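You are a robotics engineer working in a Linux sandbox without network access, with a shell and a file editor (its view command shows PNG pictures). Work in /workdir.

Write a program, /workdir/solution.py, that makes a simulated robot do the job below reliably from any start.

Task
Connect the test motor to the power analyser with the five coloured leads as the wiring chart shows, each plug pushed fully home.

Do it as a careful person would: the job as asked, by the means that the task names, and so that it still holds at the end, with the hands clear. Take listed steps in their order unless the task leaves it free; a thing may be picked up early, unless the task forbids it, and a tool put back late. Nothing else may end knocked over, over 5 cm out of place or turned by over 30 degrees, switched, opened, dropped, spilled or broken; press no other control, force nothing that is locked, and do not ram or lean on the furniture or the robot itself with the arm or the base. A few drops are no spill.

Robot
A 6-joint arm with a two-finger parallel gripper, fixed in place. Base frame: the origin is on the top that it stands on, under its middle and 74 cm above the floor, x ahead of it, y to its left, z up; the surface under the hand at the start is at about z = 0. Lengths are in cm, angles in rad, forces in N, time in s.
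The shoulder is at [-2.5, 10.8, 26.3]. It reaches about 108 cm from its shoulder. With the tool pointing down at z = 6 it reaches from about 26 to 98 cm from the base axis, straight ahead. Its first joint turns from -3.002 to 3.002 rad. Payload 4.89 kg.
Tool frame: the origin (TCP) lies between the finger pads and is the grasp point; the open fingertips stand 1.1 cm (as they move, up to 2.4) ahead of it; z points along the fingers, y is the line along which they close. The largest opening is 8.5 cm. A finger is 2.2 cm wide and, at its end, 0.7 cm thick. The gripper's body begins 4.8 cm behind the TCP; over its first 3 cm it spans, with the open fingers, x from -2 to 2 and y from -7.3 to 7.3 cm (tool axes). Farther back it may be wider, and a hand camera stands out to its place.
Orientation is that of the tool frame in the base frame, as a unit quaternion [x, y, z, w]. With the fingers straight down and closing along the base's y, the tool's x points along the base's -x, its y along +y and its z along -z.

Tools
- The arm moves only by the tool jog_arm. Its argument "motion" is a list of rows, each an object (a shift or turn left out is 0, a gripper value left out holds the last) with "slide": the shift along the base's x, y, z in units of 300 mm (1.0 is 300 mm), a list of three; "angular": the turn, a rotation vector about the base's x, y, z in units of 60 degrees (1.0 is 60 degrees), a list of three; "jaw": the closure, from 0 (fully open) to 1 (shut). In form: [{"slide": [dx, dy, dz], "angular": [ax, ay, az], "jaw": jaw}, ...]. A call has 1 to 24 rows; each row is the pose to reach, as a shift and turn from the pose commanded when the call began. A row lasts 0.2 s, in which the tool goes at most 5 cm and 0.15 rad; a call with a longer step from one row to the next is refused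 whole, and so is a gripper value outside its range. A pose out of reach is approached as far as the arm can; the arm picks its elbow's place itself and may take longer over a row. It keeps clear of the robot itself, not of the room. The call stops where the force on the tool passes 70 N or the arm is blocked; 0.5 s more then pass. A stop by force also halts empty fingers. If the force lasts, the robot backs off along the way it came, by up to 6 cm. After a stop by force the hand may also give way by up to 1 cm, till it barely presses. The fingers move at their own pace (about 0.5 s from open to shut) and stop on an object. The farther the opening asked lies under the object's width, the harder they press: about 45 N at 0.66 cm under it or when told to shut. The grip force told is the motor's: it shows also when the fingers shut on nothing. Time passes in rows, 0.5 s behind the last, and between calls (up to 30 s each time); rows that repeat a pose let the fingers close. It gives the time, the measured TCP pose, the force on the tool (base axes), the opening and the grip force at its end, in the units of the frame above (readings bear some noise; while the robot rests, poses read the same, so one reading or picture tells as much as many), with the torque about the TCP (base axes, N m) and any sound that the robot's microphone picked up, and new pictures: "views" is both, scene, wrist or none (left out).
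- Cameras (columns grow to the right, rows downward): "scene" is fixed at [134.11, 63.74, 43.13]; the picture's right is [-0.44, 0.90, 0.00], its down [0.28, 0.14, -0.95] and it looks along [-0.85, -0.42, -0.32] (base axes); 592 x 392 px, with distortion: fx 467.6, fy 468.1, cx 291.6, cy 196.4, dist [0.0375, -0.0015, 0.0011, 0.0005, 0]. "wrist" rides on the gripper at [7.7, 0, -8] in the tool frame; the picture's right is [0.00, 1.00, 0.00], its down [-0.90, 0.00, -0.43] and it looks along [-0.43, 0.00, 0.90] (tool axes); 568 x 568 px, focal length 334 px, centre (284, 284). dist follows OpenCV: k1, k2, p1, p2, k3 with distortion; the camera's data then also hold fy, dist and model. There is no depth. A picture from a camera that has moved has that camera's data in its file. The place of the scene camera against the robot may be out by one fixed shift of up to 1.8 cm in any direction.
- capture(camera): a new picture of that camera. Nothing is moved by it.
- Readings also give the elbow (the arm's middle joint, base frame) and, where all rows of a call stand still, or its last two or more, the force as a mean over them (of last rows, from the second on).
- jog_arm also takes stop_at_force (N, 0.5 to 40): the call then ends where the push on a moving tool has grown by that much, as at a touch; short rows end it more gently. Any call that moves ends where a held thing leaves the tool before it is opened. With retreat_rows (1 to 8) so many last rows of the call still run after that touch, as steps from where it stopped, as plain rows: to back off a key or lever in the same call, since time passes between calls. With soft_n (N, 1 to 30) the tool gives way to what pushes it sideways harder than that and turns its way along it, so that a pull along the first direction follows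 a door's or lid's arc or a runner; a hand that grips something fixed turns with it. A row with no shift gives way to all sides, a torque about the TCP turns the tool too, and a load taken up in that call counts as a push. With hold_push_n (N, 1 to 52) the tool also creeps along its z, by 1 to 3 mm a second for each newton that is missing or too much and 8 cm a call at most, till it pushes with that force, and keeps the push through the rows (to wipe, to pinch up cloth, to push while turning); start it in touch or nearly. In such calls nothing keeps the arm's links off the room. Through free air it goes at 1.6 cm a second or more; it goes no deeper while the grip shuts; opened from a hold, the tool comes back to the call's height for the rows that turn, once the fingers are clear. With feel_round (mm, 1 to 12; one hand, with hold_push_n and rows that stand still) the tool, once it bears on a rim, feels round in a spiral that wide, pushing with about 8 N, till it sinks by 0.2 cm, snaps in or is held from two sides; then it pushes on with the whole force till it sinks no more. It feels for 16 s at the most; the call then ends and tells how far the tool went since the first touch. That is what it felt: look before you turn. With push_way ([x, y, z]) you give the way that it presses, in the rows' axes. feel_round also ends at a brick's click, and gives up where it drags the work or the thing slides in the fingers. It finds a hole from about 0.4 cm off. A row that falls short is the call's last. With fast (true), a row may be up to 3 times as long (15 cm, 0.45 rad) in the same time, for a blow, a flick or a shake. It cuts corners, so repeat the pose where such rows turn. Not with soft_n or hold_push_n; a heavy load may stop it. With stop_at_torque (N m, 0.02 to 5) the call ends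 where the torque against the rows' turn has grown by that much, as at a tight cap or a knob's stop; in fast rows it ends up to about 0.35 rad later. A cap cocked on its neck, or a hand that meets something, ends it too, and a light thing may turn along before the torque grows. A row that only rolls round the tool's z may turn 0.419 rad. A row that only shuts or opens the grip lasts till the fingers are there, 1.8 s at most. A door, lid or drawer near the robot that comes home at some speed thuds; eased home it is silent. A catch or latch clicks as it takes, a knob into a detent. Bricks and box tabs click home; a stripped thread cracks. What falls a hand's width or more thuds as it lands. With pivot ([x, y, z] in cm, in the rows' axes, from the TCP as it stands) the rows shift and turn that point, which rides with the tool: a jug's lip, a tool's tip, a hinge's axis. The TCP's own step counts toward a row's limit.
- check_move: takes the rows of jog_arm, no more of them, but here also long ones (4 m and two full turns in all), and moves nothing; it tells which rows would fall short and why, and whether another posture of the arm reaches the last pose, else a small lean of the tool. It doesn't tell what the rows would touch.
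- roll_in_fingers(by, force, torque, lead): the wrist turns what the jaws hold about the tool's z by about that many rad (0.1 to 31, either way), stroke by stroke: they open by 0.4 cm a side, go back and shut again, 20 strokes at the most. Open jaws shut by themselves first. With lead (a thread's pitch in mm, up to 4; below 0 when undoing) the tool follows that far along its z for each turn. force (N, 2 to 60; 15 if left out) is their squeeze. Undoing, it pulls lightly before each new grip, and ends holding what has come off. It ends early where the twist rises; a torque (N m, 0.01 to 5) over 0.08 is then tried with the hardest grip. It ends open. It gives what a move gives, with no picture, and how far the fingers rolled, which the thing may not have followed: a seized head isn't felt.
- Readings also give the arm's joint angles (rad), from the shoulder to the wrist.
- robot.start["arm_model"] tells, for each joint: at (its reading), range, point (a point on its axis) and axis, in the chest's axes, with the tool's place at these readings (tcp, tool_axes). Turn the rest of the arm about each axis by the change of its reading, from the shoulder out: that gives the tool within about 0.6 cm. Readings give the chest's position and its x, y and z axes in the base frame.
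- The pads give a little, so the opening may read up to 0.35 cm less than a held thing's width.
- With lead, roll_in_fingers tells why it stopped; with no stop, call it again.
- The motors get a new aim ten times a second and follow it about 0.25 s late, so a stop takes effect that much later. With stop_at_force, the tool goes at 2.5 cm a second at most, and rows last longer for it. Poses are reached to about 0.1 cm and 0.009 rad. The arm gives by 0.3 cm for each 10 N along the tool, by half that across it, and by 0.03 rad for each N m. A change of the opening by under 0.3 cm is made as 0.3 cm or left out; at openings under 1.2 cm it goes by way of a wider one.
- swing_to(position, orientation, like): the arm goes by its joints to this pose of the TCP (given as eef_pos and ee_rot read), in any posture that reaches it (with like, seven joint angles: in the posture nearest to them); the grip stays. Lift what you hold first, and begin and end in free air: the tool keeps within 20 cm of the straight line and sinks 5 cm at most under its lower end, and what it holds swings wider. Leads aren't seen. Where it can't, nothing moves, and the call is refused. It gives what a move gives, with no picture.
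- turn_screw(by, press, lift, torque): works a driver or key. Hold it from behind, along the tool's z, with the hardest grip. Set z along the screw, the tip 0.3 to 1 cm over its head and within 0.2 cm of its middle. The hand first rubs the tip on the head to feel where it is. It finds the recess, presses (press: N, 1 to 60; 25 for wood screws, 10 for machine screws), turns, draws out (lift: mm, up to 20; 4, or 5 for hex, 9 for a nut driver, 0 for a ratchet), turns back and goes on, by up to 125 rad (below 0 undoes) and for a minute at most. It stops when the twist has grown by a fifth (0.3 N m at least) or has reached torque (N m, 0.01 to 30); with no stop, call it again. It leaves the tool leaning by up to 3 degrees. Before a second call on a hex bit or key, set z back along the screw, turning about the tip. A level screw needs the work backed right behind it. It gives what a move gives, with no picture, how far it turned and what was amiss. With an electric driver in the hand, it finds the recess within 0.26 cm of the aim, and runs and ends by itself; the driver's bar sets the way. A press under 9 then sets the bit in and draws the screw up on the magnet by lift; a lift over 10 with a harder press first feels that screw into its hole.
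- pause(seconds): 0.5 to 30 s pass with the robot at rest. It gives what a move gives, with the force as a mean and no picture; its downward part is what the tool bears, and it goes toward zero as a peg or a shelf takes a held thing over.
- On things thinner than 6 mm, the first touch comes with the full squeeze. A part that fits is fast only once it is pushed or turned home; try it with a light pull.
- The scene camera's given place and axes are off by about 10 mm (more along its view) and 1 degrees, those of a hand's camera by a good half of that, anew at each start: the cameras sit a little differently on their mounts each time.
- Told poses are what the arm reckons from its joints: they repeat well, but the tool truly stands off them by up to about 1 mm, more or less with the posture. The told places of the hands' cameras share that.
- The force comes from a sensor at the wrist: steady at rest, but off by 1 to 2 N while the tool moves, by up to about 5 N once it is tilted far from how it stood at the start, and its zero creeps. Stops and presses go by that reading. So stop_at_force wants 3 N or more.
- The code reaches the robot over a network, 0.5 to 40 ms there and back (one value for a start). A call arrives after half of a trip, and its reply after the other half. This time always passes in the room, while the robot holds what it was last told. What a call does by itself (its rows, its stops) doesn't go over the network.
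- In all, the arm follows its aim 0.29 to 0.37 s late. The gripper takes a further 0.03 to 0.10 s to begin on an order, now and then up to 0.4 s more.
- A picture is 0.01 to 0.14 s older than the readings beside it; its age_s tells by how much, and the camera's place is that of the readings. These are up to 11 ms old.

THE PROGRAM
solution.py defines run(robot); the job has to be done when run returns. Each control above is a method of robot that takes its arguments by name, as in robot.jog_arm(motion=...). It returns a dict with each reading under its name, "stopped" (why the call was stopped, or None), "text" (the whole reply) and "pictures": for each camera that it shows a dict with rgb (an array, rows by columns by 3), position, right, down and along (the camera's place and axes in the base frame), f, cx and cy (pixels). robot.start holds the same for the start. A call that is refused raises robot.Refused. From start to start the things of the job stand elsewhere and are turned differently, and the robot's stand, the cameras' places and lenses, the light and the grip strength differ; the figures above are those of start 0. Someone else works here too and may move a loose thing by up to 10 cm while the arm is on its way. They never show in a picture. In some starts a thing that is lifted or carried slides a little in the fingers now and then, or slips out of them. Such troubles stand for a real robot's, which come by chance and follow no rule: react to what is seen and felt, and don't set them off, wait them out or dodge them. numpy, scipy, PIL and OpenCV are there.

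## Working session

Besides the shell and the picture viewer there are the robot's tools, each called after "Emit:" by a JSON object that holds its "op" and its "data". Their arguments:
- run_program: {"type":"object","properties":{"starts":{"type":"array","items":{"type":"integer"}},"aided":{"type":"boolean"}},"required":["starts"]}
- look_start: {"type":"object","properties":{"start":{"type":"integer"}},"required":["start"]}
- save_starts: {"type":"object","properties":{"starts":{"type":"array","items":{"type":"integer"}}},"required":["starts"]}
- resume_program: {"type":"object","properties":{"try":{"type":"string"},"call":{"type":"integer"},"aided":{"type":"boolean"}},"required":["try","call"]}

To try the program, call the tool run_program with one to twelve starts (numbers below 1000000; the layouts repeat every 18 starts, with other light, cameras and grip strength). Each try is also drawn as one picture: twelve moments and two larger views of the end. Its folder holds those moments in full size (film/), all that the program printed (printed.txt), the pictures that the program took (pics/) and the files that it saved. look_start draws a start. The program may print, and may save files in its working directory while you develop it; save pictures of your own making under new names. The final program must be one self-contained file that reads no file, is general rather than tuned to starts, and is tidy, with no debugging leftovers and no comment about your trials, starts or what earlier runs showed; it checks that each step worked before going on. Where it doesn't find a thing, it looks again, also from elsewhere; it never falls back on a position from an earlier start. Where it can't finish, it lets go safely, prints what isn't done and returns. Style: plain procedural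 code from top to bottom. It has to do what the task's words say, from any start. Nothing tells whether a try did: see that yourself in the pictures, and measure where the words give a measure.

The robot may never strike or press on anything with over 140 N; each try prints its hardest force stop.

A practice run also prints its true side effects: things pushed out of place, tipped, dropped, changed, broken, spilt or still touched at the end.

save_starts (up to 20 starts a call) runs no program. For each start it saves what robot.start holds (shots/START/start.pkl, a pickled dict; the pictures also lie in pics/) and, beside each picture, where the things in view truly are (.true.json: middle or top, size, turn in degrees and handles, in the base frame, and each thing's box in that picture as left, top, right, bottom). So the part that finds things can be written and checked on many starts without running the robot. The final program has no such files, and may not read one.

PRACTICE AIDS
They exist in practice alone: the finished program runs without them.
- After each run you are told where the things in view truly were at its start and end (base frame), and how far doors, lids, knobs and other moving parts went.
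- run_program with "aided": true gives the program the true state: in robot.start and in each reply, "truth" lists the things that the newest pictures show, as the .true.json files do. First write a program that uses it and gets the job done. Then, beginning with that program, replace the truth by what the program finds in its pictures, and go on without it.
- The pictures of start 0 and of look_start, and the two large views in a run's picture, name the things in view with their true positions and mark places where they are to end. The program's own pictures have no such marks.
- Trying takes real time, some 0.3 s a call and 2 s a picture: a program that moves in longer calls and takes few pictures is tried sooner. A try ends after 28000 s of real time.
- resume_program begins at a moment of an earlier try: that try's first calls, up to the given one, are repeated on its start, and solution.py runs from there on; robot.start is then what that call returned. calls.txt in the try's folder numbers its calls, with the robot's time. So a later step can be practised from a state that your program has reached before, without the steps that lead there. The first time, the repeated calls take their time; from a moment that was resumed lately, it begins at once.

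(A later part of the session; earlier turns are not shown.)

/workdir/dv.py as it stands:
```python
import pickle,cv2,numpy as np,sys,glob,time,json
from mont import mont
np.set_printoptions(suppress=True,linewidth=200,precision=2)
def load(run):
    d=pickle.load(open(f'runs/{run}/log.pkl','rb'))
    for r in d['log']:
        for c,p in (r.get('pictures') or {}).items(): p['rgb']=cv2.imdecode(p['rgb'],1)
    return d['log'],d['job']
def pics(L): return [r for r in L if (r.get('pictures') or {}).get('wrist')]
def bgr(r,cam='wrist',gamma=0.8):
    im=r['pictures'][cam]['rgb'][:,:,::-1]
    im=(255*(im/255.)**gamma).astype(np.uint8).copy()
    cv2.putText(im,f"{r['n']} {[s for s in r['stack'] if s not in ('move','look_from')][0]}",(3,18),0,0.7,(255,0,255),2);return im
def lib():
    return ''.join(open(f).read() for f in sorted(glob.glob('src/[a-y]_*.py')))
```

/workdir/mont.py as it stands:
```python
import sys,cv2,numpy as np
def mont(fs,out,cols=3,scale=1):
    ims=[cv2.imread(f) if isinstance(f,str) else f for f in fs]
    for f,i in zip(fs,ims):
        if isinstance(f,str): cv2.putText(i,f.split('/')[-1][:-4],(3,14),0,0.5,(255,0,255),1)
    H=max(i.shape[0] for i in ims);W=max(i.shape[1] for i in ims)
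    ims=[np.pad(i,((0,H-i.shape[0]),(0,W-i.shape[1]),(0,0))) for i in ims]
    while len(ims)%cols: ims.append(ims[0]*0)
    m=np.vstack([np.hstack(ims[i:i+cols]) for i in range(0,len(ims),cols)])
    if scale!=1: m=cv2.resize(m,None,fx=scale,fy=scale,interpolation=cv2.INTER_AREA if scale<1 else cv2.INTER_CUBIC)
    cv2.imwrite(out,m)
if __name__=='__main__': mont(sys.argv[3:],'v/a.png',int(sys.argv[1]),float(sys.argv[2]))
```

Emit:
{"op": "run_program", "data": {"starts": [0,9,10,15], "aided": true}}

```text
start 0: the program ran to its end; ended at 168 s after 83 calls; force stops 0; side effects: none; picture: runs/006_start0/film.png
truly, at the start (base frame, cm): yellow lead middle [46.6, 40.7, 0.3]; yellow plug middle [49.8, 28.5, 0.6], turned -179.0 degrees; yellow plug middle [43.8, 28.4, 0.6], turned -179.0 degrees; green lead middle [79.6, 39.8, 0.4]; green plug middle [86.6, 29.0, 0.6], turned -158.0 degrees; green plug middle [81.2, 27.6, 0.6], turned -162.0 degrees; red lead middle [55.2, 40.6, 0.3]; red plug middle [62.3, 30.1, 0.6], turned -159.0 degrees; red plug middle [56.7, 28.0, 0.6], turned -159.0 degrees; blue lead middle [31.8, 36.6, 0.3]; blue plug middle [33.1, 24.0, 0.6], turned 172.0 degrees; blue plug middle [27.2, 24.8, 0.6], turned 172.0 degrees; black lead middle [76.9, 40.7, 0.5]; black plug middle [74.1, 28.1, 0.7], turned 154.0 degrees; black plug middle [68.8, 31.4, 0.6], turned 155.0 degrees
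truly, at the end (base frame, cm): yellow lead middle [46.4, 40.7, 0.3]; yellow plug middle [49.8, 28.5, 0.7], turned -174.0 degrees; yellow plug middle [43.8, 28.4, 0.7], turned -179.0 degrees; green lead middle [73.6, 37.6, 0.5]; green plug middle [84.1, 30.1, 0.7], turned 41.0 degrees; green plug middle [79.6, 26.9, 0.8], turned 38.0 degrees; red lead middle [55.8, 24.7, 2.7]; red plug middle [72.5, 18.2, 4.6], turned 0.0 degrees; red plug middle [39.3, 18.2, 4.6], turned 180.0 degrees; blue lead middle [31.8, 36.6, 0.3]; blue plug middle [33.1, 24.0, 0.6], turned 172.0 degrees; blue plug middle [27.2, 24.8, 0.6], turned 172.0 degrees; black lead middle [55.8, 34.2, 1.1]; black plug middle [71.6, 35.6, 0.7], turned -102.0 degrees; black plug middle [53.7, 18.2, 4.6], turned -180.0 degrees
527389
touch 89.9 [54.87, 45.16, 2.55] [0.886 0.171] [0.3, -0.1, 0.1] 2.56 stopped in row 4: the force on the tool changed by as much a []
shut 91.2 [54.88, 45.14, 2.6] [0.886 0.17 ] [0.5, -0.6, 1.1] 1.3  []
over 96.4 [72.54, 24.85, 10.97] [-1.573  0.169] [0.8, 0.0, 0.8] 1.33  []
pre 97.9 [72.57, 21.73, 6.55] [-1.57   0.166] [0.6, -0.2, 0.3] 1.33  []
in 0.55 99.8 [72.52, 20.42, 6.51] [-1.573  0.17 ] [-1.0, 3.8, 0.7] 1.3  []
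push 1.83 101.7 [72.52, 19.14, 6.58] [-1.572  0.159] [-0.3, 19.0, -0.3] 1.3  [': snap']
ease 1.82 102.6 [72.53, 19.15, 6.56] [-1.575  0.166] [-1.5, 6.7, 0.2] 1.3  []
black GUARD [(0.94, [74.4, 28.6, 0.6, 4.2, 0.0]), (0.91, [69.1, 31.9, 0.6, 4.3, 0.0])]
fit [69.07, 31.73, 0.33, 4.3, 0.04] 0.8416439
touch 118.1 [69.32, 32.31, 2.55] [-1.982  0.169] [0.9, 0.3, 1.3] 2.56 stopped in row 5: the force on the tool changed by as much a []
shut 119.6 [69.31, 32.31, 2.6] [-1.982  0.169] [0.6, -0.4, 0.1] 1.3  []
half 121.9 [69.04, 39.76, 24.99] [-1.981  0.174] [1.0, -0.1, -0.6] 1.3  []
top 124.1 [68.99, 39.69, 50.56] [-1.594  0.17 ] [0.8, -0.3, 0.1] 1.3  []
T [81.79323307 39.01813046  4.55501496]
laid 126.0 [70.35, 38.82, 49.84] [-1.589  0.164] [1.1, -0.1, 0.3] 1.3  []
pre 129.6 [53.76, 21.72, 6.53] [-1.574  0.169] [0.7, 0.3, 0.3] 1.3  []
in 0.54 131.5 [53.75, 20.4, 6.47] [-1.575  0.167] [0.1, 5.0, -1.7] 1.3  []
push 1.74 133.4 [53.71, 19.2, 6.53] [-1.565  0.149] [-0.3, 20.9, -3.4] 1.3  [': snap']
ease 1.71 134.3 [53.73, 19.23, 6.49] [-1.569  0.16 ] [-2.3, 5.2, 0.0] 1.3  []
black FRAME [(0.77, [69.7, 43.8, 0.6, 0.2, 0.0])]
fit [69.69, 43.84, 0.48, 0.19, -0.16] 0.79103005
touch 150.3 [69.11, 43.8, 3.26] [0.181 0.171] [0.5, 0.0, -0.2] 2.56 stopped in row 4: the force on the tool changed by as much a []
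shut 151.6 [69.17, 43.71, 3.46] [0.18  0.172] [-0.1, 0.6, 2.4] 1.3  []
over 154.1 [67.37, 34.63, 10.91] [-0.656  0.171] [0.3, 0.1, 0.2] 0.0 stopped in row 10: the held thing left the tool; the command [': thud\nstopped in row 10: the held thing left the tool; the commanded pose is now the measured one']
pre 156.6 [65.38, 21.71, 7.39] [-1.567  0.167] [0.8, -0.2, 0.6] 0.0  []
in 0.75 158.8 [65.38, 20.12, 7.38] [-1.575  0.167] [0.0, -0.1, 0.3] 0.0  []
push 2.28 160.5 [65.39, 18.59, 7.36] [-1.575  0.174] [0.9, 0.5, 0.0] 0.0  []
more 2.38 161.4 [65.35, 18.49, 7.37] [-1.572  0.169] [0.4, 6.9, 0.1] 0.0  []
more 2.40 162.3 [65.34, 18.47, 7.38] [-1.569  0.161] [-0.5, 15.7, -0.1] 0.0  []
ease 2.37 163.2 [65.34, 18.5, 7.36] [-1.571  0.174] [1.6, 1.4, 0.2] 0.0  []

start 9: the program ran to its end; ended at 108 s after 52 calls; force stops 1, the hardest at 70 N; side effects: none; picture: runs/006_start9/film.png
truly, at the start (base frame, cm): yellow lead middle [79.7, -37.7, 0.3]; yellow plug middle [70.5, -29.0, 0.6], turned 33.0 degrees; yellow plug middle [75.5, -25.7, 0.6], turned 33.0 degrees; green lead middle [30.1, -48.0, 0.2]; green plug middle [32.3, -35.5, 0.6], turned -24.0 degrees; green plug middle [37.8, -37.9, 0.6], turned -24.0 degrees; red lead middle [57.5, -39.4, 0.3]; red plug middle [53.7, -27.3, 0.6], turned 4.0 degrees; red plug middle [59.6, -26.9, 0.6], turned 4.0 degrees; blue lead middle [89.0, -28.0, 0.3]; blue plug middle [92.2, -15.7, 0.6], turned -28.0 degrees; blue plug middle [97.5, -18.6, 0.6], turned -28.0 degrees; black lead middle [47.5, -33.1, 0.3]; black plug middle [38.8, -23.9, 0.6], turned 30.0 degrees; black plug middle [44.0, -20.9, 0.6], turned 30.0 degrees; wiring chart middle [72.4, 14.8, 20.8], turned 4.0 degrees
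truly, at the end (base frame, cm): yellow lead middle [79.7, -38.0, 0.3]; yellow plug middle [70.7, -29.5, 0.7], turned 31.0 degrees; yellow plug middle [75.5, -25.8, 0.7], turned 33.0 degrees; green lead middle [30.1, -48.0, 0.2]; green plug middle [32.3, -35.5, 0.6], turned -24.0 degrees; green plug middle [37.8, -37.9, 0.6], turned -24.0 degrees; red lead middle [61.3, -28.6, 2.6]; red plug middle [78.9, -22.3, 0.8], turned 143.0 degrees; red plug middle [47.5, -18.2, 4.6], turned 1.0 degrees; blue lead middle [89.0, -28.0, 0.3]; blue plug middle [92.2, -15.7, 0.6], turned -28.0 degrees; blue plug middle [97.5, -18.6, 0.6], turned -28.0 degrees; black lead middle [47.6, -33.0, 0.3]; black plug middle [38.8, -23.9, 0.7], turned 30.0 degrees; black plug middle [44.0, -20.7, 0.7], turned 30.0 degrees
calib [ 0.676  0.13  -1.135 -0.008 -0.004 -0.005] [[47.473, -17.066, 4.493, 1.569], [73.446, -17.093, 4.479, 1.57]] 41 0.12 [0.07, 0.3]
red W [(0.96, [53.6, -27.9, 0.6, 1.6, 0.0]), (0.95, [59.6, -27.5, 0.6, 1.6, 0.0])]
fit [59.59, -27.41, 0.45, 1.64, -0.04] 0.95873785
touch 42.4 [59.63, -28.02, 2.52] [1.638 0.173] [-0.1, 0.0, 0.5] 2.65 stopped in row 4: the force on the tool changed by as much a []
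shut 43.7 [59.62, -28.01, 2.61] [1.639 0.172] [0.6, 0.4, 2.2] 1.28  []
half 46.0 [59.57, -35.43, 24.97] [1.638 0.169] [-0.2, 0.4, -0.9] 1.28  []
top 48.6 [59.58, -35.38, 51.97] [1.571 0.173] [0.0, 0.2, -0.7] 1.28  []
T [ 75.4381493  -39.06574283   4.4934114 ]
laid 55.3 [47.46, -24.76, 12.01] [1.561 0.171] [0.1, -0.1, 0.2] 1.28  []
pre 56.9 [47.46, -21.85, 6.54] [1.571 0.171] [-0.3, 0.1, 0.2] 1.28  []
in 0.55 59.1 [47.45, -20.42, 6.58] [1.575 0.164] [-2.0, -5.6, -0.6] 1.28  []
push 1.74 61.0 [47.45, -19.23, 6.59] [1.568 0.154] [-4.3, -24.4, -2.1] 1.28  [': snap']
ease 1.73 61.9 [47.45, -19.24, 6.56] [1.568 0.161] [-5.0, -9.5, 0.9] 1.28  []
red C [(0.96, [74.9, -37.8, 0.6, -0.1, 0.0])]
fit [74.83, -37.78, 0.99, -0.07, -0.05] 0.9112315
touch 78.2 [74.19, -37.74, 2.68] [-0.072  0.172] [-0.1, 0.5, 2.2] 2.56 stopped in row 5: the force on the tool changed by as much a []
shut 79.5 [74.2, -37.73, 2.71] [-0.07   0.168] [0.1, 1.3, 1.8] 1.31  []
over 83.5 [80.69, -24.81, 10.96] [1.563 0.17 ] [-0.8, 0.0, -0.3] 1.31  []
pre 85.0 [80.65, -21.86, 6.59] [1.572 0.174] [-0.1, -0.4, -0.3] 1.31  []
in -0.01 87.3 [80.62, -21.04, 6.72] [1.565 0.157] [-0.7, -1.1, -0.1] 1.31 stopped in row 7: the force on the tool changed by as much a []
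black FRAME [(0.77, [44.1, -21.4, 0.6, 2.1, 0.0]), (0.66, [39.0, -24.6, 0.6, 2.1, 0.0])]
fit [44.12, -21.28, 0.49, 2.1, -0.18] 0.81683505
touch 103.2 [44.39, -21.86, 3.38] [2.092 0.173] [-0.4, 0.0, 1.3] 2.56 stopped in row 3: the force on the tool changed by as much a []
shut 104.4 [44.28, -21.86, 3.82] [2.097 0.173] [-1.4, 0.9, 5.9] 0.0 stopped in row 2: the force on the tool passed its limit at  []

start 10: the program ran to its end; ended at 86 s after 41 calls; force stops 0; side effects: none; picture: runs/006_start10/film.png
truly, at the start (base frame, cm): yellow lead middle [40.8, 42.1, 0.3]; yellow plug middle [48.1, 31.8, 0.6], turned -158.0 degrees; yellow plug middle [42.5, 29.7, 0.6], turned -156.0 degrees; green lead middle [79.9, 42.6, 0.3]; green plug middle [85.4, 31.2, 0.6], turned -168.0 degrees; green plug middle [79.5, 30.0, 0.6], turned -168.0 degrees; red lead middle [63.9, 43.3, 0.3]; red plug middle [65.4, 30.7, 0.6], turned 173.0 degrees; red plug middle [59.4, 31.5, 0.6], turned 173.0 degrees; blue lead middle [31.7, 46.8, 0.4]; blue plug middle [41.6, 38.5, 0.7], turned -143.0 degrees; blue plug middle [35.6, 34.8, 0.6], turned -149.0 degrees; black lead middle [76.8, 50.9, 0.4]; black plug middle [73.8, 38.6, 0.7], turned 155.0 degrees; black plug middle [68.5, 41.2, 0.6], turned 153.0 degrees
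truly, at the end (base frame, cm): yellow lead middle [40.8, 42.1, 0.3]; yellow plug middle [48.1, 31.8, 0.7], turned -158.0 degrees; yellow plug middle [42.5, 29.7, 0.7], turned -156.0 degrees; green lead middle [79.9, 42.6, 0.3]; green plug middle [85.4, 31.2, 0.7], turned -168.0 degrees; green plug middle [79.5, 30.0, 0.7], turned -168.0 degrees; red lead middle [49.2, 39.0, 1.3]; red plug middle [68.5, 45.0, 0.8], turned -78.0 degrees; red plug middle [39.3, 23.2, 4.6], turned -180.0 degrees; blue lead middle [31.7, 46.8, 0.4]; blue plug middle [41.6, 38.5, 0.7], turned -144.0 degrees; blue plug middle [35.6, 34.8, 0.6], turned -149.0 degrees; black lead middle [76.8, 50.9, 0.4]; black plug middle [73.8, 38.6, 0.7], turned 155.0 degrees; black plug middle [68.7, 41.2, 0.7], turned 152.0 degrees
calib [-0.739 -0.427  0.686  0.001  0.003 -0.009] [[72.466, 21.906, 4.471, 4.711], [46.448, 21.92, 4.478, 4.712]] 36 0.12 [0.07, 0.33]
red C [(0.9, [59.4, 32.0, 0.6, 4.6, 0.0]), (0.89, [65.4, 31.2, 0.6, 4.6, 0.0])]
fit [59.42, 31.83, 0.43, 4.59, -0.04] 0.91893065
touch 42.0 [59.55, 32.4, 2.49] [-1.695  0.169] [-0.1, 0.6, 1.1] 2.6 stopped in row 5: the force on the tool changed by as much a []
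shut 43.3 [59.57, 32.4, 2.53] [-1.695  0.168] [0.6, 0.3, 2.1] 1.27  []
half 45.5 [59.36, 39.8, 24.97] [-1.695  0.171] [0.0, 0.6, 0.1] 1.27  []
top 48.0 [59.39, 39.86, 52.05] [-1.573  0.171] [0.2, 0.1, 0.0] 1.27  []
T [67.26298651 43.92455143  4.4783279 ]
laid 54.3 [39.2, 29.59, 12.0] [-1.573  0.169] [0.1, 0.3, 0.3] 1.27  []
pre 55.8 [39.32, 26.65, 6.45] [-1.571  0.177] [-0.4, 0.4, 0.6] 1.27  []
in 0.55 57.8 [39.27, 25.26, 6.48] [-1.57   0.164] [1.0, 4.6, 0.0] 1.27  []
push 1.66 59.6 [39.25, 24.15, 6.54] [-1.57   0.153] [2.0, 27.5, -0.1] 1.27  [': snap']
ease 1.65 60.4 [39.25, 24.16, 6.51] [-1.568  0.163] [1.3, 10.4, 1.2] 1.27  []
red W [(0.95, [68.1, 44.8, 0.6, 0.2, 0.0])]
fit [68.17, 44.67, 0.71, 0.19, 0.09] 0.91720116
touch 76.0 [67.6, 44.6, 3.34] [0.193 0.173] [-0.1, -0.5, 0.8] 2.56 stopped in row 4: the force on the tool changed by as much a []
shut 77.6 [67.72, 44.63, 3.84] [0.193 0.171] [-0.2, -1.5, 2.0] 0.0 stopped in row 3: the held thing left the tool; the commande []
black GUARD []

start 15: the program ran to its end; ended at 152 s after 77 calls; force stops 0; side effects: none; picture: runs/006_start15/film.png
truly, at the start (base frame, cm): yellow lead middle [34.8, 34.2, 0.3]; yellow plug middle [40.1, 22.8, 0.6], turned -169.0 degrees; yellow plug middle [34.2, 21.6, 0.6], turned -169.0 degrees; green lead middle [69.3, 46.8, 0.3]; green plug middle [69.3, 34.1, 0.6], turned 167.0 degrees; green plug middle [63.4, 35.5, 0.7], turned 164.0 degrees; red lead middle [54.8, 40.1, 0.4]; red plug middle [51.2, 28.0, 0.6], turned 152.0 degrees; red plug middle [46.0, 31.0, 0.6], turned 150.0 degrees; blue lead middle [14.5, 37.2, 0.3]; blue plug middle [22.2, 27.2, 0.6], turned -156.0 degrees; blue plug middle [16.8, 24.7, 0.6], turned -156.0 degrees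; black lead middle [63.0, 36.9, 0.4]; black plug middle [67.3, 25.3, 0.6], turned -172.0 degrees; black plug middle [61.4, 24.2, 0.6], turned -179.0 degrees
truly, at the end (base frame, cm): yellow lead middle [34.8, 34.2, 0.3]; yellow plug middle [40.1, 22.8, 0.6], turned -169.0 degrees; yellow plug middle [34.2, 21.6, 0.6], turned -169.0 degrees; green lead middle [64.7, 45.2, 0.3]; green plug middle [69.6, 34.6, 0.7], turned -172.0 degrees; green plug middle [67.3, 32.7, 0.7], turned -156.0 degrees; red lead middle [43.3, 27.5, 1.6]; red plug middle [29.3, 18.2, 4.6], turned 180.0 degrees; red plug middle [62.1, 21.5, 0.7], turned 49.0 degrees; blue lead middle [14.5, 37.2, 0.3]; blue plug middle [22.2, 27.2, 0.6], turned -156.0 degrees; blue plug middle [16.8, 24.7, 0.6], turned -156.0 degrees; black lead middle [47.2, 30.8, 2.1]; black plug middle [55.3, 21.5, 0.7], turned 30.0 degrees; black plug middle [43.7, 18.2, 4.6], turned 0.0 degrees
52.04] [-1.569  0.166] [0.5, 0.4, -0.8] 1.32  []
T [57.30508804 38.99426825  4.5739367 ]
laid 57.1 [29.32, 24.71, 12.01] [-1.571  0.166] [0.4, 0.1, -0.2] 1.27  []
pre 58.6 [29.28, 21.68, 6.54] [-1.572  0.173] [0.7, -0.4, -0.2] 1.27  []
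in 0.54 60.5 [29.3, 20.35, 6.53] [-1.572  0.173] [0.7, 5.0, 3.3] 1.27  []
push 1.77 62.3 [29.32, 19.12, 6.6] [-1.572  0.147] [-1.1, 25.3, 2.9] 1.27  [': snap']
ease 1.75 63.2 [29.33, 19.14, 6.55] [-1.574  0.159] [-3.0, 8.7, 4.5] 1.27  []
red W [(0.95, [59.8, 39.7, 0.6, 0.1, 0.0])]
fit [59.85, 39.5, 1.32, 0.04, 0.07] 0.89272684
touch 79.0 [59.28, 39.5, 2.91] [0.032 0.168] [0.5, -0.8, 2.6] 2.6 stopped in row 4: the force on the tool changed by as much a []
shut 80.9 [59.22, 39.49, 2.97] [0.032 0.168] [1.0, -0.8, 2.8] 1.27  []
over 84.6 [62.48, 24.68, 10.89] [-1.564  0.167] [-0.2, 0.2, -0.5] 1.27  []
pre 86.0 [62.48, 21.75, 6.93] [-1.572  0.178] [-0.1, 0.0, 0.0] 1.27  []
in 0.09 88.3 [62.58, 20.84, 6.9] [-1.571  0.167] [-0.2, 1.6, 0.2] 1.27 stopped in row 7: the force on the tool changed by as much a []
black GUARD [(0.75, [67.0, 30.4, 0.6, 5.7, 0.0]), (0.7, [62.5, 26.1, 0.6, 4.9, 0.0])]
fit [62.46, 26.0, 0.58, 4.91, -0.19] 0.79206216
touch 103.1 [62.37, 26.61, 2.53] [-1.377  0.172] [-0.1, -0.7, 4.0] 2.6  []
shut 104.4 [62.38, 26.61, 2.59] [-1.377  0.172] [-1.2, -0.4, 5.3] 1.27  []
half 106.7 [62.45, 33.98, 24.81] [-1.375  0.169] [0.2, -0.1, -0.7] 1.27  []
top 109.2 [62.39, 34.0, 52.04] [-1.574  0.167] [-0.1, 0.8, -0.5] 1.27  []
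T [71.70508644 39.00104084  4.5739367 ]
laid 115.8 [43.66, 24.69, 11.98] [-1.569  0.169] [0.2, 0.0, 0.0] 1.27  []
pre 117.3 [43.72, 21.71, 6.57] [-1.569  0.167] [0.0, 0.3, -0.3] 1.27  []
in 0.53 119.4 [43.72, 20.38, 6.56] [-1.578  0.166] [-1.1, 7.0, 2.3] 1.27  []
push 1.74 121.3 [43.69, 19.17, 6.58] [-1.568  0.157] [-2.3, 25.7, 0.7] 1.27  [': snap']
ease 1.72 122.1 [43.69, 19.19, 6.55] [-1.57   0.164] [-1.1, 12.0, 0.4] 1.27  []
black FRAME [(0.86, [69.9, 41.2, 0.6, 0.1, 0.0])]
fit [69.94, 41.07, 0.79, 0.09, -0.07] 0.7645879
touch 137.7 [69.33, 41.05, 2.9] [0.086 0.174] [-0.1, -0.2, 1.6] 2.6 stopped in row 5: the force on the tool changed by as much a []
shut 139.0 [69.34, 41.04, 2.94] [0.088 0.174] [0.6, -0.8, 1.6] 1.32  []
over 142.9 [55.29, 24.68, 10.97] [-1.571  0.164] [-0.1, 0.3, -0.2] 1.32  []
pre 144.3 [55.36, 21.68, 6.87] [-1.571  0.176] [0.2, 0.1, 0.1] 1.32  []
in 0.05 146.4 [55.35, 20.86, 6.89] [-1.566  0.166] [0.4, 1.5, 0.0] 1.32 stopped in row 6: the force on the tool changed by as much a []
```

```bash
cd /workdir; python3 -c "
from dv import *
L,J=load('006_start0')
S=[r for r in L if (r.get('pictures') or {}).get('scene')]
print([r['n'] for r in S])
out=[bgr(r,'scene') for r in S[:6]]
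for s in (0,9,10,15):
    L,J=load(f'006_start{s}')
    P=pics(L)
    O=[r for r in P if abs(r['eef_pos'][2]-44)<.3 or abs(r['eef_pos'][2]-36)<.3]
    out+=[cv2.resize(bgr(r)[:376],(592,392)) for r in (O[1:4] if s==0 else O[1:2])]
mont(out,'v/a.png',3,1)
"
```

```text
[13, 14, 22, 24, 26, 28, 55, 57, 59, 61]
```

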